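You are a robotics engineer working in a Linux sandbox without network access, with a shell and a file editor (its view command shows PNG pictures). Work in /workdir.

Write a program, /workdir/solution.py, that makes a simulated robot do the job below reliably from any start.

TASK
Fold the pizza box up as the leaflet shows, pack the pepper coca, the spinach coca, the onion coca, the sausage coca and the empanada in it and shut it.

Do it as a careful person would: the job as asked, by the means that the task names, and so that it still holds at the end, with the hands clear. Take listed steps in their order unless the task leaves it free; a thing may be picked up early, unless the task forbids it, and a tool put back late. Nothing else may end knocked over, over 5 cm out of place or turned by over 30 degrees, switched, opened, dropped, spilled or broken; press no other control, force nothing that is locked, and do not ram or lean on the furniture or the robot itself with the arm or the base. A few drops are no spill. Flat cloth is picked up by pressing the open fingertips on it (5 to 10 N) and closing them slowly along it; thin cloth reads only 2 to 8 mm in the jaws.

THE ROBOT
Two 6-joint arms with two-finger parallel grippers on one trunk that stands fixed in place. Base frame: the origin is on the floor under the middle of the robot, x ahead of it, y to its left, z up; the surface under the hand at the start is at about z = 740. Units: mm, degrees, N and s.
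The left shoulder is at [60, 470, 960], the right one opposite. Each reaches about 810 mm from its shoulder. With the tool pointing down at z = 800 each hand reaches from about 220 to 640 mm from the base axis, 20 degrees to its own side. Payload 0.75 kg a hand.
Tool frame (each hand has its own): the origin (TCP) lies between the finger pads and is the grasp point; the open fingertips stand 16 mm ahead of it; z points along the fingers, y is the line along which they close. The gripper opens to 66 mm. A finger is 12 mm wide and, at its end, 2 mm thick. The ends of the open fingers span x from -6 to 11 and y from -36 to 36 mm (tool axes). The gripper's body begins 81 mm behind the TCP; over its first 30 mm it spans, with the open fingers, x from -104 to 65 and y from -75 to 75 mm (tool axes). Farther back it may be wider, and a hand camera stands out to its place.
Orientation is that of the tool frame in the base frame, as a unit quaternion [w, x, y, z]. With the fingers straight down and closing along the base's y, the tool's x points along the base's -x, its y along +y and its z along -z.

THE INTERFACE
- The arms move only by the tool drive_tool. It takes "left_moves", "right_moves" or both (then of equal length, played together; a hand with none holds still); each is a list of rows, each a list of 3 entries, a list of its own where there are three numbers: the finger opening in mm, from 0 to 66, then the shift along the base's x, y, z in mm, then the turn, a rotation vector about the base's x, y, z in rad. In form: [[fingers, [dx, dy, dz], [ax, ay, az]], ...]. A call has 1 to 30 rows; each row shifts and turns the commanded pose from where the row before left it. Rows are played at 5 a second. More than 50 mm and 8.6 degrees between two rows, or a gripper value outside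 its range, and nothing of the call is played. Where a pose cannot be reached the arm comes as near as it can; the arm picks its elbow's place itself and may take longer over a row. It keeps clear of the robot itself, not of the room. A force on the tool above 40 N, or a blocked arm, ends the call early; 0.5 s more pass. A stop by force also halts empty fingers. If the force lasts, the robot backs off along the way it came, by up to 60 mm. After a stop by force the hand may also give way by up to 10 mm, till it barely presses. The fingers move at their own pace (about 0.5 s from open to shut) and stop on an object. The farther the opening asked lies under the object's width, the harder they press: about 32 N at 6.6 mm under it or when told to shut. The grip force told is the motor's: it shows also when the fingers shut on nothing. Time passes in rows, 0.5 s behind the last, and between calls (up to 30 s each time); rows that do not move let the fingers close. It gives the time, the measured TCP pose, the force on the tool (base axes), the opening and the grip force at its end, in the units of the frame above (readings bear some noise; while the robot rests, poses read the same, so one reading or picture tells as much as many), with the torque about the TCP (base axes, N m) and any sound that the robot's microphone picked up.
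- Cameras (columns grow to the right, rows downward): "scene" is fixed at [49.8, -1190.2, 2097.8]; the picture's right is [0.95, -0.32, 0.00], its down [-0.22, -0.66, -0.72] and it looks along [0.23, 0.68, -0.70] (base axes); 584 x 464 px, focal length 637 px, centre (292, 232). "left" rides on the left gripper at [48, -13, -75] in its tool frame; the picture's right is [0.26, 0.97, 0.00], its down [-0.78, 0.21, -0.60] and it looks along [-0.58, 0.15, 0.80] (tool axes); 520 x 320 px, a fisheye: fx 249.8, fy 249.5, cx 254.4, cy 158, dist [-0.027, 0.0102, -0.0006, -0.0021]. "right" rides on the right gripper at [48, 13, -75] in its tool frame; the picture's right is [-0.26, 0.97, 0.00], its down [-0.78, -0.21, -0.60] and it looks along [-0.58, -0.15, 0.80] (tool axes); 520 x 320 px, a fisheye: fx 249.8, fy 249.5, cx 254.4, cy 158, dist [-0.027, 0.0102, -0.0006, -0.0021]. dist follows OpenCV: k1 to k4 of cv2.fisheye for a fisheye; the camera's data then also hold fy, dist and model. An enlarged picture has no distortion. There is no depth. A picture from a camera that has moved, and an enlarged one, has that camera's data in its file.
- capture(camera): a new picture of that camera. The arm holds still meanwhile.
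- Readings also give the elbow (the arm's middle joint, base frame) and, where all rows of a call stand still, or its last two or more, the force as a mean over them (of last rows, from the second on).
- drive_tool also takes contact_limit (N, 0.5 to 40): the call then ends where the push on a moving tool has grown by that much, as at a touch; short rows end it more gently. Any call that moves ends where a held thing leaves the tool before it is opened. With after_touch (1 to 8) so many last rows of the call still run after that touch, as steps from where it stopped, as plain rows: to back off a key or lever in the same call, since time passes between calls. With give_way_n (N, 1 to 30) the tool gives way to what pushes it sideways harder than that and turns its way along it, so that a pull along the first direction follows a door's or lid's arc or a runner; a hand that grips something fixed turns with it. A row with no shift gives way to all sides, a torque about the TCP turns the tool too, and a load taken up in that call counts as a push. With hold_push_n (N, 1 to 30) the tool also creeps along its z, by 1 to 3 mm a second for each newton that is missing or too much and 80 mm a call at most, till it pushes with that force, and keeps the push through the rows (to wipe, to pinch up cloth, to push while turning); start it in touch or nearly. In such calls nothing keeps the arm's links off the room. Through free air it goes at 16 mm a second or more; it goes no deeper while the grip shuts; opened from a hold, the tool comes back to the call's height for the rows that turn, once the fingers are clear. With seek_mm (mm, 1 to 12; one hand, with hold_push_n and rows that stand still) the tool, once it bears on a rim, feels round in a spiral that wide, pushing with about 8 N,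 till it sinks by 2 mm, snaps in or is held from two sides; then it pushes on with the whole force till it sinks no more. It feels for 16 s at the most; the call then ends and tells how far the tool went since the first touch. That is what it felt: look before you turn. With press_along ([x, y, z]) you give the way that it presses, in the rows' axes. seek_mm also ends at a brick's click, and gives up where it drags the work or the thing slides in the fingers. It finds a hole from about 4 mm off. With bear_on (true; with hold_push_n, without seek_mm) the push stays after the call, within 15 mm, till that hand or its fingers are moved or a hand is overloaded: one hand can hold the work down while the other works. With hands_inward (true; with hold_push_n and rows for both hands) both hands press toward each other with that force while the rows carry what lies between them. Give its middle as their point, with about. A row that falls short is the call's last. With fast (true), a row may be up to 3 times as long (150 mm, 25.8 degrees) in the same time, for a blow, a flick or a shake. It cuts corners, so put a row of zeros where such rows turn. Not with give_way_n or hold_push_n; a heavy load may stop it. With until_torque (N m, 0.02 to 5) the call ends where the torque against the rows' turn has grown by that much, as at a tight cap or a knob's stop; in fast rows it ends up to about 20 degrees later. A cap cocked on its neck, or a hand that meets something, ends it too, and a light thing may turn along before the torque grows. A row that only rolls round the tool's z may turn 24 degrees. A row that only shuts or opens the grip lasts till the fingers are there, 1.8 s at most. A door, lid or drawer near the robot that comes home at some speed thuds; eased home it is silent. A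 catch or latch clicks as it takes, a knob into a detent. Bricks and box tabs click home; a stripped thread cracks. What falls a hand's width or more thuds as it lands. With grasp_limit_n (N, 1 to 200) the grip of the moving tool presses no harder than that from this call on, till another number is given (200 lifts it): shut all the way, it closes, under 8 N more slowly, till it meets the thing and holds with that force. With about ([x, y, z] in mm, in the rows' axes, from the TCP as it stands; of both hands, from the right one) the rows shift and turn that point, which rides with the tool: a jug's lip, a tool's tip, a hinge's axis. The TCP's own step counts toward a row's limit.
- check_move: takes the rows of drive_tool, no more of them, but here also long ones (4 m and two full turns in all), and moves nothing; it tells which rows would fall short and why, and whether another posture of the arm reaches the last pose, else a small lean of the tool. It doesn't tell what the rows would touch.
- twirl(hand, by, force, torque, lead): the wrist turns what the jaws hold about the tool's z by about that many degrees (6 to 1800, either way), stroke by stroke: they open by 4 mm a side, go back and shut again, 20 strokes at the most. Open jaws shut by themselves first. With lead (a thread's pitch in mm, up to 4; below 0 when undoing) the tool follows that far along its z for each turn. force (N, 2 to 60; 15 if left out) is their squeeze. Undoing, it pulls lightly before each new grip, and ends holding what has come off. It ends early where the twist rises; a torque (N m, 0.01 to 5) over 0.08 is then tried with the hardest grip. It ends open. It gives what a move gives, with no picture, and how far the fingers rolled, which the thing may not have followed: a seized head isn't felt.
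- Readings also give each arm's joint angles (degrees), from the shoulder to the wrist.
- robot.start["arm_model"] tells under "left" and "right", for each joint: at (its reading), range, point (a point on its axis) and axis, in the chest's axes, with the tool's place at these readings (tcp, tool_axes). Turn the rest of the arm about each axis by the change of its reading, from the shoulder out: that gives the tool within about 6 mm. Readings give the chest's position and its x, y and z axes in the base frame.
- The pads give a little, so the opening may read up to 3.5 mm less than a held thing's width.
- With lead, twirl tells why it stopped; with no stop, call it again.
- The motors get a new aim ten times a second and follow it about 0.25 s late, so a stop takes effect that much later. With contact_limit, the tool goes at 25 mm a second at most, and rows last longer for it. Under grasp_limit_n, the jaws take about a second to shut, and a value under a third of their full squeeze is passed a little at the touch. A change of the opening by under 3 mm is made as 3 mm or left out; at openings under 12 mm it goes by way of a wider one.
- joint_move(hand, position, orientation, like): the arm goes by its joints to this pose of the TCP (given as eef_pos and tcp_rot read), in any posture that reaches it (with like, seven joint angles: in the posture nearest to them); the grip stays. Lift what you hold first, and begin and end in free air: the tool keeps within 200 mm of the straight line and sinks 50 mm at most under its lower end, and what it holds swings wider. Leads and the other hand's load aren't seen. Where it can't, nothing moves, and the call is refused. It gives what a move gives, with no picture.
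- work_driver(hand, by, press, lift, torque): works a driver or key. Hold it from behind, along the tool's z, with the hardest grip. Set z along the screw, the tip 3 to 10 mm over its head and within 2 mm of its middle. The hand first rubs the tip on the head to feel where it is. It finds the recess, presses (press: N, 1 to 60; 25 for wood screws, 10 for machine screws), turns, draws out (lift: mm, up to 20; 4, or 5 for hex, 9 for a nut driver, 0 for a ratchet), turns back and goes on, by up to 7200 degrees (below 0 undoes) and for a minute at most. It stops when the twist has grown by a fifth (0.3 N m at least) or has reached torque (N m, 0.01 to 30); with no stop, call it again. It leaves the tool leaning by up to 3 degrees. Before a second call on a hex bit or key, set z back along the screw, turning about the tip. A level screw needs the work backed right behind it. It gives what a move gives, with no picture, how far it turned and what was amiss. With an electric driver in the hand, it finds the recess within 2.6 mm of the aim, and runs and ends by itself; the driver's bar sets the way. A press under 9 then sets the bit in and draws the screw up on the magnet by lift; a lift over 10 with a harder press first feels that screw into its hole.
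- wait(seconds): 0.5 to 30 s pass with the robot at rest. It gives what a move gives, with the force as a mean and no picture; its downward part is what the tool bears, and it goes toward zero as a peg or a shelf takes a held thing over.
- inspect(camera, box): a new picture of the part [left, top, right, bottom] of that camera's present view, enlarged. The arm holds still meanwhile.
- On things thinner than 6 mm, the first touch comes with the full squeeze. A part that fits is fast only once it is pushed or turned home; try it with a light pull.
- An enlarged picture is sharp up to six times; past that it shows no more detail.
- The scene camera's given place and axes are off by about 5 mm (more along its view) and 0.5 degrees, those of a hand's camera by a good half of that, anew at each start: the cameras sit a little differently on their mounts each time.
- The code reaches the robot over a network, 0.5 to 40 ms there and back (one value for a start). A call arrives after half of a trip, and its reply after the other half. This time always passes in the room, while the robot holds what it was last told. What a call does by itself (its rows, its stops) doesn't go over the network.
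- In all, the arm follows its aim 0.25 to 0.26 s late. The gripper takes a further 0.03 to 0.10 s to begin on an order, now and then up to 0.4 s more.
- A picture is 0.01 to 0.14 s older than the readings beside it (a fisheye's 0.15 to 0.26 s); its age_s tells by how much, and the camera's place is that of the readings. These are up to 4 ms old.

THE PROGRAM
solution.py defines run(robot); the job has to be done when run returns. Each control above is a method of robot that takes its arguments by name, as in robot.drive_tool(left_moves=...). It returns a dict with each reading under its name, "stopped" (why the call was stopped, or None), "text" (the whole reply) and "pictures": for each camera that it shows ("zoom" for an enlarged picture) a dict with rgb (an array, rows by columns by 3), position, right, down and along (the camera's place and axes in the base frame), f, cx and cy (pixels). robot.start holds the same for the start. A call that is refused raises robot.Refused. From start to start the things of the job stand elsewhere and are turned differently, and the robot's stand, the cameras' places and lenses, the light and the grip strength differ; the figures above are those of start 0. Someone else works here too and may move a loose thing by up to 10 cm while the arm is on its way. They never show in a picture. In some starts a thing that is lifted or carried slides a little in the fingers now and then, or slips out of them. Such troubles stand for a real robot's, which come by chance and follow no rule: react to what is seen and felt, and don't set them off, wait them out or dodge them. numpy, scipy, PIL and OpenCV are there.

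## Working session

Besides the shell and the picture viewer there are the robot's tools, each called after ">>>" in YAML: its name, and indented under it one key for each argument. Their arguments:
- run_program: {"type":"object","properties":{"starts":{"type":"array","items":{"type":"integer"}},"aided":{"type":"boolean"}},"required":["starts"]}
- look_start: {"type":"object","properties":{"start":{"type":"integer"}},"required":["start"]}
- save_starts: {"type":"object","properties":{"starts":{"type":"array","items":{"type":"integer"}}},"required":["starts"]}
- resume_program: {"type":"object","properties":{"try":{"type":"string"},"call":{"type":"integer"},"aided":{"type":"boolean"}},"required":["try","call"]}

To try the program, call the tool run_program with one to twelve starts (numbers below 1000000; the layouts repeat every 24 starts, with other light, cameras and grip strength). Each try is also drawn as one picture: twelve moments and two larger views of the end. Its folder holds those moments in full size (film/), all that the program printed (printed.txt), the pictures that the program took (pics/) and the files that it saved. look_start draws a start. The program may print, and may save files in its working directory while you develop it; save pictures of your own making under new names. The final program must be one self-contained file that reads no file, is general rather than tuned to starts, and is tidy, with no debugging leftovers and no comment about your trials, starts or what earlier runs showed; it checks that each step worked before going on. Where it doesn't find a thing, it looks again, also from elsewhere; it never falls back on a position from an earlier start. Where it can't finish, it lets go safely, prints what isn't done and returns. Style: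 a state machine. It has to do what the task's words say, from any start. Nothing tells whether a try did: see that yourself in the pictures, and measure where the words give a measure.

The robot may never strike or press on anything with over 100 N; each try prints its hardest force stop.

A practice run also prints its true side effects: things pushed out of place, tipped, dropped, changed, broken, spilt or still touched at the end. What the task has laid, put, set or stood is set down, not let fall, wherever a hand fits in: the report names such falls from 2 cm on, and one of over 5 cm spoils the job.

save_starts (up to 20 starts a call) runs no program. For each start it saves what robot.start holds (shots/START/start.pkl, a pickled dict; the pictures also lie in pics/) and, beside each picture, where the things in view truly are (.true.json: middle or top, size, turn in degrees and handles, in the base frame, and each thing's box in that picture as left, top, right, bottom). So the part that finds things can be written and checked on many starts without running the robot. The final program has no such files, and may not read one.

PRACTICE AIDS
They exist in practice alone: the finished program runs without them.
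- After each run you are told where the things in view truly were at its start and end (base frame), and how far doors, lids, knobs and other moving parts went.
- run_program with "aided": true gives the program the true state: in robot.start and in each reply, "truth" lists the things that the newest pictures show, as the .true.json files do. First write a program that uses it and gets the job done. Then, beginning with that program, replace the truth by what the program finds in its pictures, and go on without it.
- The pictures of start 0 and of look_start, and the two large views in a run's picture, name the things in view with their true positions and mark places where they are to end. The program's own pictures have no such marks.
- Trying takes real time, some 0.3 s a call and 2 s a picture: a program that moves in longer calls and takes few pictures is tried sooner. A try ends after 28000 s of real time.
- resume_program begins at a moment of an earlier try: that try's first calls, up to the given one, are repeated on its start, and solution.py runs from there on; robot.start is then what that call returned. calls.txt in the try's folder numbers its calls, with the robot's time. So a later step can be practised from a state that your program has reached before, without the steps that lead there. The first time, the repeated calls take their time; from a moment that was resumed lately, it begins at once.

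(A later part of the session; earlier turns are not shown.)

```bash
cd /workdir && wc -l src/* && cat b.sh p.sh && cat src/a_math.py src/b_card.py
```

```text
   144 src/a_math.py
   156 src/b_card.py
   248 src/c_arm.py
   348 src/d_vision.py
   135 src/e_room.py
   113 src/e_z_food.py
   188 src/f_rig.py
   512 src/g_skills.py
   169 src/h_front.py
   181 src/i_lid.py
   158 src/i_pack.py
   318 src/z_job.py
  2670 total
cd /workdir; cat src/*.py dev/shim.py > solution.py; for l in "$@"; do echo "$l" >> solution.py; done; python3 -m py_compile solution.py
R=$(ls -d /workdir/runs/* | tail -${2:-1}); for r in $R; do echo "# $(basename $r)"; sed 's/  */ /g;s/\[ /[/g' $r/say.txt | cut -c1-170 | tail -${1:-60}; done
"""Folds a pizza box from its flat blank, packs five pastries in it and shuts it.

The hand cameras keep track of the box's place and of the angle of each crease, and of how far the arms
truly are from their readings. A state machine picks each next step from what they see.
Units: mm, degrees, N. Poses are 4 x 4 matrices.
"""
import re
from collections import Counter, namedtuple
from contextlib import suppress
from functools import cached_property, lru_cache
from itertools import islice, product

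import cv2
import numpy as np
from scipy import ndimage
from scipy.spatial import cKDTree
from scipy.spatial.transform import Rotation

X, Y, Z = np.eye(3)
NO_FORCE = np.zeros(3)
TABLE = 740.0
FINGERTIP = 16.0


class Stopped(Exception):
    """A move ended early."""


class Stuck(Exception):
    """The job cannot go on."""


# ---------------------------------------------------------------- geometry

def sin(degrees):
    return np.sin(np.radians(degrees))


def cos(degrees):
    return np.cos(np.radians(degrees))


def bearing(y, x):
    return np.degrees(np.arctan2(y, x))


def wrapped(degrees):
    return (degrees + 180) % 360 - 180


def length(v):
    return np.linalg.norm(v, axis=-1)


def unit(v):
    v = np.asarray(v, float)
    return v / (length(v)[..., None] + 1e-12)


def capped(v, most):
    return v * min(1, most / (length(v) + 1e-9))


def turn(axis, degrees=1.0):
    return cv2.Rodrigues(np.radians(degrees) * np.asarray(axis, float))[0]


def pose(place=(0, 0, 0), rotation=np.eye(3)):
    T = np.eye(4)
    T[:3, :3], T[:3, 3] = rotation, place
    return T


def planar(places, z=TABLE):
    """The poses of things that lie at (x, y, yaw)."""
    x, y, yaw = np.moveaxis(np.asarray(places, float), -1, 0)
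    T = np.tile(np.eye(4), np.shape(x) + (1, 1))
    T[..., 0, 0], T[..., 0, 1], T[..., 1, 0], T[..., 1, 1] = cos(yaw), -sin(yaw), sin(yaw), cos(yaw)
    T[..., 0, 3], T[..., 1, 3], T[..., 2, 3] = x, y, z
    return T


def inverse(T):
    return np.linalg.inv(T)


def placed(T, points):
    """Points, or one point, carried by a pose or by each of many."""
    points = np.asarray(points, float)
    origin = T[..., :3, 3] if points.ndim == 1 else T[..., None, :3, 3]
    return points @ np.swapaxes(T[..., :3, :3], -1, -2) + origin


def difference(a, b):
    """The shift and the turn (a rotation vector in degrees) that take pose b to pose a."""
    return np.r_[a[:3, 3] - b[:3, 3], np.degrees(Rotation.from_matrix(a[:3, :3] @ b[:3, :3].T).as_rotvec())]


def nudged(T, change):
    return pose(T[:3, 3] + change[:3], turn(change[3:]) @ T[:3, :3])


def shifted(T, shift):
    return pose(T[:3, 3] + shift, T[:3, :3])


def backed(T, distance):
    """A tool pose drawn back along its fingers."""
    return shifted(T, -distance * T[:3, 2])


def swing(point, axis, degrees):
    R = turn(axis, degrees)
    return pose(point - R @ point, R)


def lean(toward, degrees):
    """Straight down, tipped toward a level direction."""
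    return unit(toward) * sin(degrees) - Z * cos(degrees)


def attitude(along, closing):
    """The tool's rotation with the fingers along one direction and closing along another."""
    z = unit(along)
    y = unit(closing - z * (closing @ z))
    return np.c_[np.cross(y, z), y, z]


def leaning(toward, degrees):
    """The tool's rotation with the fingers tipped one way and closing across it; their tips then grip best."""
    return attitude(lean(toward, degrees), np.cross(Z, toward))


def tip_at(point, R, y=0.0, x=2.5):
    """The tool's pose that puts the spot (x, y) of its fingertips' plane at a point."""
    return pose(point - R @ [x, y, FINGERTIP], R)


def grid(*axes):
    return np.stack(np.meshgrid(*axes, indexing="ij"), -1).reshape(-1, len(axes)).astype(float)


def rectangle(long, wide):
    return np.array([(1, 1, 0), (-1, 1, 0), (-1, -1, 0), (1, -1, 0)]) * [long / 2, wide / 2, 0]


# ---------------------------------------------------------------- the box
# Its frame: the origin on the table under the middle of the base, u across the box, v from the front to
# the lid. Each panel is given as it lies in the flat blank, with a point of its crease and the way out.

Panel = namedtuple("Panel", "parent crease out outline")
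THICKNESS = 3.0
WALL = 51.2
SIDES = ("right side", "left side")
FRONT_EARS = ("right front ear", "left front ear")
BACK_EARS = ("right back ear", "left back ear")
WINGS = ("right lid wing", "left lid wing")
FRONT_CHAIN = ("front wall", "wall top", "inner wall")
FLAP = "lid flap"


def blank_panels():
    def strip(parent, v0, v1, half0, half1):
        outline = np.array([(half0, v0), (half1, v1), (-half1, v1), (-half0, v0)])
        return Panel(parent, Y * v0, Y * np.sign(v1 - v0), outline)

    panels = {
        "base": strip(None, -91.5, 91.5, 101.5, 101.5),
        "front wall": strip("base", -91.5, -142.7, 102, 102),
        "wall top": strip("front wall", -142.7, -149.2, 98, 98),
        "inner wall": strip("wall top", -149.2, -199.8, 98, 95),
        "back wall": strip("base", 91.5, 142.7, 102, 102),
        "lid": strip("back wall", 142.7, 315.6, 97, 97),
        FLAP: strip("lid", 315.6, 357.6, 92, 80)}
    side = np.array([(101.5, -88.2), (152.7, -88.2), (152.7, 88.2), (101.5, 88.2)])
    ear = np.array([(104.5, 88.2), (150.9, 88.2), (150.9, 127), (141, 146.8), (104.5, 146.8)])
    wing = np.array([(97, 149), (108, 152), (116, 159), (124, 169), (132, 182), (139, 196), (139, 292.5), (97, 308)])
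    for k, u in enumerate((1, -1)):
        panels[SIDES[k]] = Panel("base", X * u * 101.5, X * u, side * [u, 1])
        panels[WINGS[k]] = Panel("lid", np.array([u * 97, 245, 0.0]), X * u, wing * [u, 1])
        for names, v in ((FRONT_EARS, -1), (BACK_EARS, 1)):
            panels[names[k]] = Panel(SIDES[k], np.array([u * 101.5, v * 88.2, 0]), Y * v, ear * [u, v])
    return panels


PANELS = blank_panels()
CREASES = list(PANELS)[1:]
SLOTS = [np.array([(37, -87), (74, -87), (74, -83), (37, -83)]) * [u, 1.0] for u in (1, -1)]
TABS = [np.array([(38.5, -202.4), (71.5, -202.4), (71.5, -199), (38.5, -199)]) * [u, 1.0] for u in (1, -1)]


def panel_poses(angles):
    """For each panel the pose that takes it from the flat blank's middle plane to where it is folded."""
    poses = {"base": pose(Z * THICKNESS / 2)}
    for name in CREASES:
        panel = PANELS[name]
        poses[name] = poses[panel.parent] @ swing(panel.crease, np.cross(panel.out, Z), angles.get(name, 0))
    return poses


def hangs_on(name, crease):
    return name is not None and (name == crease or hangs_on(PANELS[name].parent, crease))


def filled(outline, spacing=8):
    """Points all over a flat panel."""
    corners = outline.astype(np.float32)
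    inner = [p for p in grid(*map(np.arange, corners.min(0), corners.max(0), (spacing, spacing)))
             if cv2.pointPolygonTest(corners, tuple(p), False) > 0]
    rim = [np.linspace(a, b, int(length(a - b) / 5) + 2) for a, b in zip(outline, np.roll(outline, 1, 0))]
    return np.pad(np.vstack(inner + rim), ((0, 0), (0, 1)))


PANEL_POINTS = {name: filled(panel.outline) for name, panel in PANELS.items()}


def card_points(angles, but=()):
    return np.vstack([placed(T, PANEL_POINTS[name]) for name, T in panel_poses(angles).items() if name not in but])


def card_corners(angles):
    return np.vstack([placed(T, np.pad(PANELS[name].outline, ((0, 0), (0, 1))))
                      for name, T in panel_poses(angles).items()])


def springback(bent):
    """Where a crease comes to rest after it was bent this far."""
    return np.maximum(0.63 * bent - 10.5, 0)


class Solid:
    """The box as slabs with white faces and brown cut edges, to tell which edges a camera can see."""
    BROWN, WHITE = 0, 1
    MOST_FACES = 10

    def __init__(self):
        slabs = [(name, panel.outline, THICKNESS / 2, False) for name, panel in PANELS.items()]
        slabs += [("inner wall", tab, THICKNESS / 2, False) for tab in TABS]
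        slabs += [("base", slot, THICKNESS / 2 + 0.05, True) for slot in SLOTS]
        self.owners = [list(PANELS).index(slab[0]) for slab in slabs]
        self.planes = np.tile([0, 0, 1, -1e4], (len(slabs), self.MOST_FACES, 1))
        self.colours = np.zeros(self.planes.shape[:2], int)
        samples = []
        for k, (name, outline, half, is_hole) in enumerate(slabs):
            self.planes[k, :2] = [0, 0, 1, -half], [0, 0, -1, -half]
            self.colours[k, :2] = self.BROWN if is_hole else self.WHITE
            corners = np.pad(outline, ((0, 0), (0, 1)))
            for face, (a, b) in enumerate(zip(corners, np.roll(corners, 1, 0)), 2):
                normal = unit(np.cross(b - a, Z))
                normal *= np.sign(normal @ (a - corners.mean(0)))
                self.planes[k, face] = np.r_[normal, -normal @ a]
                creased = not is_hole and self.is_crease(name, a, b)
                self.colours[k, face] = self.WHITE if creased else self.BROWN
                count = int(length(b - a) / 6) + 1
                for share, z in product((np.arange(count) + 0.5) / count, (half,) if is_hole else (half, -half)):
                    samples.append((a + (b - a) * share + Z * z, unit(b - a), self.owners[k], 1.5 if creased else 0.25))
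        self.points, self.tangents, self.panels, self.doubt = map(np.array, zip(*samples))
        self.turns_with = np.array([[hangs_on(name, crease) for crease in CREASES] for name in PANELS])

    @staticmethod
    def is_crease(name, a, b):
        return any(abs((np.array([a, b]) - panel.crease) @ panel.out).max() < 0.1
                   for other, panel in PANELS.items() if name in (other, panel.parent))

    def cast(self, poses, origin, rays):
        """The colour that each ray meets, and how far away."""
        planes = (self.planes @ inverse(poses[self.owners])).astype(np.float32)
        height = planes[..., :3] @ origin.astype(np.float32) + planes[..., 3]
        slope = (rays.astype(np.float32) @ planes[..., :3].reshape(-1, 3).T).reshape((len(rays),) + height.shape)
        slope[slope == 0] = 1e-9
        reach = -height / slope
        entry = np.where(slope < 0, reach, 0)
        near, far = entry.max(2), np.where(slope > 0, reach, 1e6).min(2)
        near[(near >= far) | (near <= 0)] = 1e6
        each, slab = np.arange(len(rays)), near.argmin(1)
        depth = near[each, slab]
        return np.where(depth < 1e6, self.colours[slab, entry[each, slab].argmax(1)], self.BROWN), depth

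    def edges(self, angles, origin, pixel, among=slice(None)):
        """The visible borders of white card: points, directions away from the white, and which samples."""
        poses = np.array(list(panel_poses(angles).values()))
        index = np.arange(len(self.points))[among]
        T = poses[self.panels[index]]
        points = np.einsum("nij,nj->ni", T[:, :3, :3], self.points[index]) + T[:, :3, 3]
        rays = unit(points - origin)
        across = np.cross(rays, np.einsum("nij,nj->ni", T[:, :3, :3], self.tangents[index]))
        keep = (self.cast(poses, origin, rays)[1] > length(points - origin) - 0.8) & (length(across) > 0.3)
        index, points, rays, across = index[keep], points[keep], rays[keep], unit(across[keep])
        before, after = (self.cast(poses, origin, rays + across * pixel * side)[0] for side in (-0.6, 0.6))
        keep = before + after == self.WHITE
        return points[keep], (across * (before - after)[:, None])[keep], index[keep]

    @staticmethod
    def crease_axes(angles):
        poses = panel_poses(angles)
        return (np.array([placed(poses[name], PANELS[name].crease) for name in CREASES]),
                np.array([poses[name][:3, :3] @ np.cross(PANELS[name].out, Z) for name in CREASES]))


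SOLID = Solid()
```

```bash
cd /workdir && cat src/c_arm.py src/e_z_food.py
```

```text
# ---------------------------------------------------------------- the arms

UPPER_ARM, FOREARM, HAND, ELBOW_CRANK = 305.86, 300.0, 199.7, 11.236
WRIST_REACH = 592.0
JOINT_FRICTION = np.array([0.1, 0.68, 0.3, 0.2, 0.28, 0.2])
JOINT_STIFFNESS = np.array([900, 5000, 4000, 200, 1300, 180.0])
OPEN = 66.0
DOWN = np.diag([-1.0, 1.0, -1.0])

Step = namedtuple("Step", "pose width force", defaults=(None, None, None))
Drive = namedtuple("Drive", "command aim lag width force")
STILL = Step()
RELAX = Step(force=NO_FORCE)


def block_points(*spans, spacing=14):
    points = grid(*[np.linspace(a, b, int((b - a) / spacing) + 2) for a, b in spans])
    return points[((points == points.min(0)) | (points == points.max(0))).any(1)]


@lru_cache
def finger_points(width, side):
    """One wedge-shaped finger, in the tool's frame."""
    points = []
    for depth in np.linspace(0, 97, 14):
        taper = min(depth, 60) * 0.36
        for x, y in product(np.linspace(-4 - taper, 8 + taper, 4), (max(0, depth - 25) * 0.1, 2 + taper)):
            points.append((x, side * (width / 2 + y), FINGERTIP - depth))
    return np.array(points)


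HAND_BLOCKS = [block_points((-22, 22), (-75, 75), (-111, -81)), block_points((36, 62), (-25, 25), (-88, -63)),
               block_points((-104, -40), (-21, 21), (-150, -95)), block_points((-35, 33), (-28, 28), (-215, -81))]
FOREARM_POINTS = np.array([(along, 32 * cos(a), 32 * sin(a)) for along in range(0, 320, 24) for a in range(0, 360, 45)])
HAND_CORNERS = np.vstack([grid((-22, 22), (-75, 75), (-111, -81)), grid((-104, -40), (-21, 21), (-150, -95)),
                          grid((62,), (-25, 25), (-88, -63)), grid((0,), (0,), (-215,))])
FINGER_CORNERS = np.vstack([grid((2.5,), (-35, 35), (FINGERTIP,)), grid((-15, 19), (-46, 46), (-14,)),
                            grid((-26, 30), (-57, 57), (-44,))])


def hand_parts(T, width):
    return [placed(T, part) for part in (finger_points(width, 1), finger_points(width, -1), *HAND_BLOCKS)]


class Linkage:
    """The kinematics of one arm: yaw, shoulder and elbow, then a roll, pitch, roll wrist."""

    def __init__(self, shoulder):
        self.shoulder = np.array(shoulder, float)

    def forward(self, q):
        """The tool's pose, and the points and axes of the joints."""
        upper = turn(Z, q[0]) @ turn(Y, q[1] + ELBOW_CRANK)
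        fore = upper @ turn(Y, q[2] - ELBOW_CRANK)
        rolled = fore @ turn(Z, q[3])
        R = rolled @ turn(Y, q[4]) @ turn(Z, q[5])
        elbow = self.shoulder + UPPER_ARM * upper[:, 2]
        wrist = elbow + FOREARM * fore[:, 2]
        return (pose(wrist + HAND * R[:, 2], R), np.array([self.shoulder, self.shoulder, elbow, wrist, wrist, wrist]),
                np.array([Z, upper[:, 1], upper[:, 1], fore[:, 2], rolled[:, 1], R[:, 2]]))

    def pose(self, q):
        return self.forward(q)[0]

    def tip_jacobian(self, q):
        """The fingertips' shift for each radian of each joint."""
        T, points, axes = self.forward(q)
        return np.cross(axes, placed(T, Z * FINGERTIP) - points).T

    def joints(self, T, least_bend=0.0):
        """The joint angles for a pose, or for each of many. Out of reach, the elbow is as straight as it may be."""
        wrist = T[..., :3, 3] - HAND * T[..., :3, 2] - self.shoulder
        out, up = length(wrist[..., :2]), wrist[..., 2]
        stretch = (out ** 2 + up ** 2 - UPPER_ARM ** 2 - FOREARM ** 2) / (2 * UPPER_ARM * FOREARM)
        bend = np.degrees(np.arccos(np.clip(stretch, -1, cos(least_bend))))
        yaw = bearing(wrist[..., 1], wrist[..., 0])
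        tilt = bearing(out, up) - bearing(FOREARM * sin(bend), UPPER_ARM + FOREARM * cos(bend))
        c, s, cy, sy = (v[..., None] for v in (cos(tilt + bend), sin(tilt + bend), cos(yaw), sin(yaw)))
        ahead, y = cy * T[..., 0, :3] + sy * T[..., 1, :3], cy * T[..., 1, :3] - sy * T[..., 0, :3]
        x, z = c * ahead - s * T[..., 2, :3], s * ahead + c * T[..., 2, :3]
        pitch = np.degrees(np.arccos(np.clip(z[..., 2], -1, 1)))
        return np.stack([yaw, tilt - ELBOW_CRANK, bend + ELBOW_CRANK, bearing(y[..., 2], x[..., 2]), pitch,
                         bearing(z[..., 1], -z[..., 0])], -1)

    def joints_near(self, T, near):
        q = self.joints(T, 13)
        both = near + wrapped(np.array([q, q * [1, 1, 1, 1, -1, 1] + [0, 0, 0, 180, 0, 180]]) - near)
        return both[abs(both - near).sum(1).argmin()]

    def parts(self, T, width):
        """Points on the fingers, the hand and the forearm, for a pose or for each of many."""
        q = self.joints(T)
        heading, tilt = planar(q[..., :1] * Z)[..., :3, :3], q[..., 1:2] + ELBOW_CRANK
        elbow = self.shoulder + UPPER_ARM * (heading[..., 0] * sin(tilt) + Z * cos(tilt))
        along = unit(placed(T, -HAND * Z) - elbow)
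        axes = np.stack([along, heading[..., 1], np.cross(along, heading[..., 1])], -2)
        return hand_parts(T, width) + [elbow[..., None, :] + FOREARM_POINTS @ axes]


class Arm:
    """One soft arm. Poses given to it are true ones: it allows for its offsets, friction and give."""

    def __init__(self, rig, name):
        self.rig, self.name = rig, name
        self.side = 1 if name == "left" else -1
        self.linkage = Linkage((60, 470 * self.side, 960))
        self.parking = pose((290, 450 * self.side, 990), DOWN)
        self.usual_joints = np.array([-45 * self.side, 25, 85, 0, 65, 0])
        self.drive = Drive(self.read_pose(), self.read_joints(), np.zeros(6), self.width, NO_FORCE)
        self.bias = np.zeros(6)
        self.fixed_lag = None
        self.holding = False

    def reading(self, what):
        return self.rig.reply[f"{self.name}_{what}"]

    def read_pose(self):
        return pose(self.reading("eef_pos"), Rotation.from_quat(np.roll(self.reading("tcp_rot"), -1)).as_matrix())

    def read_joints(self):
        return self.linkage.joints(self.read_pose())

    @property
    def width(self):
        return float(np.clip(self.reading("width"), 0, OPEN))

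    @property
    def felt(self):
        return np.array(self.reading("contact_force"))

    def true(self, q):
        return self.rig.tracker.true_joints(self, q)

    def motor(self, q):
        return self.rig.tracker.motor_joints(self, q)

    @property
    def pose(self):
        return self.linkage.pose(self.true(self.read_joints()))

    @property
    def aim(self):
        return self.linkage.pose(self.true(self.drive.aim))

    @property
    def other(self):
        return self.rig.arms[self is self.rig.arms[0]]

    def outward(self, point):
        return unit((point - self.linkage.shoulder) * [1, 1, 0])

    def natural(self, point, tipped=0.0):
        """The rotation in which the arm reaches for a point with its wrist unrolled."""
        return leaning(self.outward(point), tipped)

    def cloud(self, paths, width=OPEN):
        """The room that the arm takes along a path of poses, or along each of many."""
        points = np.concatenate(self.linkage.parts(np.asarray(paths), width), -2)
        return points.reshape(points.shape[:-3] + (-1, 3))

    def ease(self, paths):
        """How far the joints stay from their limits along each path of poses; below 0 it cannot be played."""
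        q = self.motor(self.linkage.joints(paths))
        rolls = abs(np.unwrap(q[..., [3, 5]], period=360, axis=-2)).max(-1)
        return np.min([(67 - q[..., 1]) / 5, (q[..., 2] - 27) / 18, (150 - q[..., 2]) / 8, (q[..., 4] - 14) / 8,
                       (120 - q[..., 4]) / 5, (165 - rolls) / 10], axis=(0, -1))

    def miss(self):
        """How far the fingertips are from where they should be."""
        return placed(self.aim, Z * FINGERTIP) - placed(self.pose, Z * FINGERTIP)

    def force_to_arrive(self, axes=3, most=14.0):
        """The push that makes up for that miss; with two axes, only its level part."""
        J = self.linkage.tip_jacobian(self.read_joints())[:axes]
        give = np.radians(J / JOINT_STIFFNESS) @ J.T + 0.15 * np.eye(axes)
        force = self.drive.force.copy()
        force[:axes] = capped(force[:axes] + 0.85 * np.linalg.solve(give, self.miss()[:axes]), most)
        return force

    def push_for(self, reading, most=34.0):
        """The downward push that brings the force read to about so much."""
        lacking = np.sqrt(max(reading ** 2 - self.felt[:2] @ self.felt[:2], 100)) - self.felt[2]
        return -Z * np.clip(-self.drive.force[2] + np.clip(0.8 * lacking, -8, 12), 0, most)

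    def fix_lag(self, start, end):
        """Keep the allowance for friction steady through a move in touch, so that the push does not jump."""
        self.fixed_lag = 0.85 * np.clip(wrapped(self.linkage.joints(end) - self.linkage.joints(start)), -1, 1)

    def plan(self, steps, pace, spin):
        """The drive's state after each row on the way through these steps."""
        _, q, lag, width, force = self.drive
        here, states = self.aim, []
        for step in steps:
            goal = here if step.pose is None else step.pose
            push = force if step.force is None else step.force
            width = width if step.width is None else float(np.clip(step.width, 0, OPEN))
            way = difference(goal, here)
            count = int(np.ceil(max(length(way[:3]) / pace, length(way[3:]) / spin, length(push - force) / 5, 1) - 1e-6))
            for share in np.arange(1, count + 1) / count:
                last, q = q, self.motor(self.linkage.joints_near(nudged(here, way * share), self.true(q)))
                lag = np.clip(lag + (q - last) / 0.06, -1, 1) if self.fixed_lag is None else self.fixed_lag
                now = force + (push - force) * share
                lead = JOINT_FRICTION * lag + now @ self.linkage.tip_jacobian(q) / JOINT_STIFFNESS
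                states.append(Drive(nudged(self.linkage.pose(q + lead), self.bias), q, lag, width, now))
            here, force = goal, push
        return states

    def learn_bias(self):
        """In free air: take in how far from its command the arm has come to rest."""
        q = self.read_joints()
        rest = self.linkage.pose(q + JOINT_FRICTION * self.drive.lag)
        self.drive, self.bias = self.drive._replace(aim=q), difference(self.drive.command, rest)
        if length(self.bias[3:]) > 6:
            self.drive, self.bias = self.drive._replace(command=rest), np.zeros(6)

    def take_stop(self):
        """After a stop the command lies where the tool has got to."""
        here = self.read_pose()
        self.drive = Drive(here, self.linkage.joints(nudged(here, -self.bias)), np.zeros(6), self.drive.width, NO_FORCE)
        self.fixed_lag = None

    def take_shortfall(self):
        lead = difference(self.drive.command, self.linkage.pose(self.drive.aim))
        self.drive = self.drive._replace(command=nudged(self.read_pose(), lead), aim=self.read_joints())

    def within_reach(self, T):
        """A pose, drawn in toward the shoulder as far as it takes."""
        wrist = placed(T, -HAND * Z) - self.linkage.shoulder
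        beyond = length(wrist[:2]) - np.sqrt(max(WRIST_REACH ** 2 - wrist[2] ** 2, 0))
        return shifted(T, -max(beyond, 0) * unit(wrist * [1, 1, 0]))

    def route(self, goal, width=None, height=0.0):
        """Steps that rise, cross over while the joints turn the way their ranges allow, and come down."""
        start = self.aim
        q0, q1 = self.true(self.drive.aim), self.linkage.joints(goal)
        level = max(start[2, 3], goal[2, 3], height)
        shares = np.linspace(0, 1, int(abs(q1 - q0).max() / 20) + 2)[0 if level > start[2, 3] + 3 else 1:]
        places = [np.r_[start[:2, 3] + (goal - start)[:2, 3] * share, level] for share in shares]
        poses = [pose(place, self.linkage.pose(q0 + (q1 - q0) * share)[:3, :3]) for place, share in zip(places, shares)]
        return [Step(self.within_reach(T), width if share else None) for T, share in zip(poses, shares)] + [Step(goal, width)]

    def move(self, *steps, **options):
        self.rig.move({self: steps}, **options)

    def glide(self, *steps, pace=45):
        self.move(*steps, pace=pace, spin=8, free=True)


# ---------------------------------------------------------------- seeing the food

FOODS = ("pepper coca", "spinach coca", "onion coca", "sausage coca", "empanada")
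FOOD_SIZE, CRUST_HEIGHT, TOPPING_HEIGHT, BOARD = np.array([56.0, 46.0]), 12.0, 16.0, 10.0
FOOD_POINTS = block_points((-28, 28), (-23, 23), (0, 20), spacing=5)
LIKELY, SURE = 0.42, 0.55


class Food(namedtuple("Food", "score name place z")):
    """A food as it was seen: its (x, y, yaw) and the height that it lies on."""

    @property
    def pose(self):
        return planar(self.place, self.z)


def tint(rgb):
    """Two shades of colour that do not change with the brightness."""
    return np.float32(np.diff(np.log(rgb + 5)))


@lru_cache
def topping(name, cell):
    """The tints on top of a food, less their mean."""
    x, y = np.moveaxis(abs(Chart((-26, -20), (52.25, 40.25), 0.25).points), -1, 0)
    sauce, rings = (x < 23) & (y < 18), np.hypot(x - 12.5, y - 9)
    layers = {"pepper coca": (((x < 24) & (y < 19.5), (118, 44, 36)), ((x < 4.5) & (y < 19.5), (60, 51, 43))),
              "spinach coca": (((x / 22) ** 4 + (y / 18) ** 4 < 1, (56, 65, 44)),),
              "onion coca": ((sauce, (127, 89, 44)), ((rings > 3.3) & (rings < 10.6), (145, 120, 87))),
              "sausage coca": ((sauce, (106, 48, 39)), (np.hypot(x - 12.5, y - 10.3) < 8, (82, 56, 52)))}
    rgb = np.full(x.shape + (3,), (155.0, 116, 74))
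    for where, colour in layers.get(name, ()):
        rgb[where] = colour
    image = tint(cv2.GaussianBlur(rgb, (0, 0), 8)[::4 * cell, ::4 * cell])
    return image - image.mean((0, 1))


def crust_fit(chart, picture, camera):
    """For each spot of a chart, how clearly the colour fades on all four sides of a food lying there."""
    rgb, seen = chart.draw(picture, camera, CRUST_HEIGHT)
    chroma, sides = cv2.GaussianBlur(np.log(np.ptp(rgb, axis=2) + 15), (0, 0), 0.7), []
    cells = np.float32((chart.points - chart.corner) / chart.cell)
    for axis, half in enumerate(FOOD_SIZE / 2):
        rise = np.tanh(np.gradient(chroma, axis=axis) / 0.06) * seen
        line = ndimage.uniform_filter1d(rise, int((FOOD_SIZE[1 - axis] - 14) / chart.cell) | 1, 1 - axis)
        for way in (1, -1):
            skirt = np.maximum(way * (camera[axis, 3] - chart.points[..., axis]) - half, 0) * CRUST_HEIGHT / camera[2, 3]
            edges = [cells + np.float32(way * np.multiply.outer(out, np.eye(2)[axis]) / chart.cell) for out in (half, half + skirt)]
            sides.append(np.max([-way * cv2.remap(line, edge[..., ::-1].copy(), None, cv2.INTER_LINEAR) for edge in edges], 0))
    return (np.min(sides, 0) + 2 * np.mean(sides, 0)) / 3


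def food_fits(picture, camera, frame, reach, cell, names):
    """The best score and spot of each food within reach of a frame's origin, lying lengthwise along its x."""
    chart, camera = Chart((-reach, -reach), (2 * reach + cell,) * 2, cell), inverse(frame) @ camera
    crust = crust_fit(chart, picture, camera)
    tints = tint(cv2.GaussianBlur(chart.draw(picture, camera, TOPPING_HEIGHT)[0], (0, 0), 1.7 / cell))
    window = topping(FOODS[0], cell).shape[1::-1]
    spread = (cv2.blur(tints ** 2, window) - cv2.blur(tints, window) ** 2).sum(2)
    for name in names:
        model = topping(name, cell)
        contrast = (model ** 2).sum(2).mean()
        shared = sum(cv2.filter2D(tints[..., k], -1, model[..., k]) for k in (0, 1)) / np.prod(window)
        if contrast > 1e-6:
            score = np.minimum(0.7 * (2 * shared / (spread + contrast)).clip(0) ** 2 + 0.3 * crust, crust + 0.45)
        else:
            score = crust - 0.15 - np.maximum(spread / 0.004 - 0.25, 0)
        yield score.max(), placed(frame, np.r_[chart.points.reshape(-1, 2)[score.argmax()], 0])[:2]


def find_foods(picture, camera, around, reach):
    """The foods that a picture shows round a point, if they lie about as high as it."""
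    found = [Food(score, name, np.r_[spot, yaw], around[2]) for yaw in range(0, 180, 6) for name, (score, spot)
             in zip(FOODS, food_fits(picture, camera, planar([*around[:2], yaw], around[2]), reach, 2, FOODS))]
    foods = {}
    for food in sorted(found, key=lambda food: -food.score):
        if food.score > LIKELY and all(length((food.place - other.place)[:2]) > 36 for other in foods.values()):
            foods.setdefault(food.name, food)
    return foods


def measure_food(picture, camera, food):
    """A closer fit of a food's place, and of its height from how large it looks."""
    fits, depth = [], camera[2, 3] - food.z - CRUST_HEIGHT
    for rise, twist in product(range(-15, 16, 3), range(-6, 7, 2)):
        middle = camera[:2, 3] + (food.place[:2] - camera[:2, 3]) * (1 - rise / depth)
        (score, spot), = food_fits(picture, camera, planar([*middle, food.place[2] + twist], food.z + rise), 40, 1, [food.name])
        fits.append((score, *spot, food.place[2] + twist, food.z + rise))
    scores, values = np.array(fits)[:, 0], np.array(fits)[:, 1:]
    *place, z = np.average(values, 0, np.exp((scores - scores.max()) / 0.02))
    return Food(scores.max(), food.name, np.array(place), z)


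# Places (u, v, yaw) in the tray. The middle of the front row comes first, for later the fingers have no room there.
PLACES = np.array([(0, -26, 90), (-58, -31, 0), (58, -31, 0), (-33, 39, 90), (33, 39, 90)], float)
FLOOR_MIDDLE, FLOOR_SIZE = np.array([0, 6]), np.array([186, 156])


def free_places(taken):
    """What is left when each packed food has used up the place nearest to it."""
    free = list(PLACES)
    for other in taken:
        del free[np.argmin([length((place - other)[:2]) for place in free])]
    return free


def clearance(place, others=()):
    """How far a food at a place in the tray lies from other foods, and from where the flap and the wings come down."""
    rim = placed(planar(place, 0), FOOD_POINTS[FOOD_POINTS[:, 2] == 0])
    gaps = [(abs(placed(inverse(planar(other, 0)), rim)[:, :2]) - FOOD_SIZE / 2).max(1).min() for other in others]
    return min(gaps + [(FLOOR_SIZE / 2 - abs(rim[:, :2] - FLOOR_MIDDLE)).min()])
```

```bash
cd /workdir && cat src/f_rig.py
```

```text
# ---------------------------------------------------------------- the robot

class Rig:
    """Both arms with their cameras, and what is known of the box and the room."""
    MOST_ROWS, ROW_SHIFT, ROW_TURN = 30, 49.0, 8.5

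    def __init__(self, robot):
        self.robot, self.reply = robot, robot.start
        self.tracker, self.room = Tracker(), Room()
        self.arms = Arm(self, "left"), Arm(self, "right")
        self.foods, self.packed, self.set_down = {}, {}, set()
        self.clicks = 0

    @property
    def box(self):
        return planar(self.tracker.place)

    @property
    def angles(self):
        return self.tracker.angles

    def assume_moved(self, way, mm, degrees):
        """The box has gone some way, given in its own frame."""
        self.tracker.assume_place(np.r_[placed(self.box, np.r_[way[:2], 0])[:2], self.tracker.place[2] + way[2]], mm, degrees)

    def call(self, control, **arguments):
        try:
            self.reply = control(**arguments)
        except self.robot.Refused as refusal:
            raise Stopped(str(refusal)) from refusal
        self.clicks += self.reply.get("heard", "").count("click")

    # ---- moving

    def move(self, ways, pace=30, spin=6, free=False, late=False, laden=False, **options):
        """Play each arm's steps together.

        free: the move ends in free air. late: the fingers keep time with the arm, which lags a row.
        laden: a thing leaving the fingers ends the move.
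        """
        plans = {arm: arm.plan(steps, pace, spin) for arm, steps in ways.items()}
        count = max(map(len, plans.values())) + free + late
        for arm, plan in plans.items():
            plan += plan[-1:] * (count - len(plan))
            if late:
                plan[:] = [state._replace(width=before.width) for state, before in zip(plan, [arm.drive] + plan)]
        done = false_alarms = 0
        while done < count:
            rows, reached = self.rows(plans, done)
            self.call(self.robot.drive_tool, **{f"{arm.name}_moves": rows[arm] for arm in plans}, **options)
            why = self.reply["stopped"]
            if why:
                for arm in self.arms:
                    plans.setdefault(arm, [arm.drive] * count)
                    arm.take_stop()
                false_alarms += 1
                if laden or "held thing" not in why or false_alarms > 3:
                    raise Stopped(why)
                row = re.search(r"row (\d+)", why)
                done = reached[min(int(row.group(1)), len(reached)) - 1] if row else done
                continue
            done = reached[-1] + 1
            for arm, plan in plans.items():
                arm.drive = plan[done - 1]
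                if any(key.startswith(f"{arm.name} hand out") for key in self.reply):
                    arm.take_shortfall()
        if free:
            for arm in ways:
                arm.learn_bias()

    def rows(self, plans, first):
        """As many rows as one call takes, and for each the state that it leads to."""
        rows, reached = {arm: [] for arm in plans}, []
        last = {arm: arm.drive.command for arm in plans}
        for k in range(first, max(map(len, plans.values()))):
            ways = {arm: difference(plan[k].command, last[arm]) for arm, plan in plans.items()}
            parts = int(max(max(length(w[:3]) / self.ROW_SHIFT, length(w[3:]) / self.ROW_TURN) for w in ways.values())) + 1
            if len(reached) + parts > self.MOST_ROWS:
                break
            for arm, way in ways.items():
                rows[arm] += [[plans[arm][k].width, list(way[:3] / parts), list(np.radians(way[3:]) / parts)]] * parts
                last[arm] = plans[arm][k].command
            reached += [k] * parts
        return rows, reached

    def wait(self, seconds):
        while seconds >= 0.5:
            self.call(self.robot.wait, seconds=float(min(seconds, 30)))
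            seconds -= 30

    def safe_height(self, between=None):
        """How high the tool clears the box, anywhere or on the straight way between two poses."""
        card = placed(self.box, np.vstack([card_points(angles) for angles in self.tracker.possible_angles()]))
        if between:
            card = card[cKDTree(np.linspace(*between, 20)[:, :2, 3]).query(card[:, :2])[0] < 130]
        return card[:, 2].max(initial=TABLE + 30) + FINGERTIP + 30

    def fly(self, arm, goal, width=OPEN):
        self.make_way({arm: goal})
        arm.glide(*arm.route(goal, width, self.safe_height()))

    def make_way(self, goals):
        """Park each idle arm that is in the way of the other one."""
        for arm, goal in goals.items():
            if not arm.other.holding:
                route = arm.cloud([step.pose for step in arm.route(goal, OPEN, self.safe_height())])
                if cKDTree(route).query(arm.other.cloud([arm.other.aim]), distance_upper_bound=60)[0].min() < 50:
                    self.park(arm.other)

    def park(self, *arms):
        away = [arm for arm in arms if length(difference(arm.aim, arm.parking)) > 30]
        if away:
            self.move({arm: arm.route(arm.parking, OPEN, self.safe_height()) for arm in away}, 45, 8, free=True)

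    # ---- looking

    def picture(self, arm):
        picture = Picture(self.robot.capture(camera=arm.name)["pictures"][arm.name], arm)
        if arm.width > 30:
            self.tracker.fit_fingers(picture)
        parts = hand_parts(arm.pose, arm.width)[:2] + arm.other.linkage.parts(arm.other.pose, arm.other.width)
        picture.hide(self.tracker.camera(picture), parts)
        return picture

    def look(self, arm):
        """Update the box from where this hand is. Tells whether the picture agrees with what is known."""
        return self.tracker.fit_box(self.picture(arm))

    def vantages(self, target):
        """Hands and poses from which a point is well seen, the handiest first."""
        for arm in sorted(self.arms, key=lambda arm: length(target - arm.linkage.shoulder)):
            out = arm.outward(target)
            views = (pose(target + [-60, 50 * arm.side, 230], DOWN), pose(target - 110 * out + 170 * Z, arm.natural(target)),
                     pose(target + [-130, 150 * arm.side, 280], DOWN))
            for view in views:
                view[2, 3] = max(view[2, 3], self.safe_height())
                if self.comfort(arm, view[None]) > 0.3:
                    yield arm, view

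    def comfort(self, arm, paths):
        """How well an arm can play each path, in its joints and clear of the room."""
        ease = np.array(arm.ease(paths))
        likely = ease > 0
        ease[likely] = np.minimum(ease[likely], self.room.ease(paths[likely]))
        return ease

    def look_for_foods(self, arm, around, reach=190):
        """Take note of the foods that this hand sees round a point: those that are well packed, and the others."""
        picture = self.picture(arm)
        for name, food in find_foods(picture, self.tracker.camera(picture), around, reach).items():
            if self.is_well_packed(food):
                self.accept(food)
            elif food.score > (SURE if name in self.packed else self.foods[name].score if name in self.foods else 0):
                self.packed.pop(name, None)
                self.foods[name] = food

    def is_well_packed(self, food):
        place = self.in_tray(food)
        return (food.name in self.set_down and place is not None and clearance(place) > -2
                and all(length((place - other)[:2]) > 42 for other in self.packed_but(food.name)))

    def accept(self, food):
        self.foods.pop(food.name, None)
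        self.packed[food.name] = self.in_tray(food)

    def packed_but(self, name):
        return [place for other, place in self.packed.items() if other != name]

    def in_tray(self, food):
        """Where a food lies in the box's frame, if it lies within the walls."""
        u, v, _ = placed(inverse(self.box), food.pose[:3, 3])
        return np.array([u, v, food.place[2] - self.tracker.place[2]]) if abs(u) < 95 and abs(v) < 85 else None

    def inspect(self, creases=(), within=1.5, first=None):
        """Look at the box, if given with one hand from where it is, until its place and these creases are known well."""
        poses = panel_poses(self.angles)
        middles = [placed(poses[name], PANEL_POINTS[name].mean(0)) for name in creases]
        views = list(self.vantages(placed(self.box, np.mean(middles + [Y * 30], 0) * [1, 1, 0])))
        for arm, view in ([(first, None)] if first else []) + views:
            if view is not None:
                self.fly(arm, view)
            if not self.look(arm):
                self.tracker.loosen(max(15, self.tracker.place_doubt[0]), 5)
            elif self.tracker.knows(creases, within):
                return True
        return False
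```

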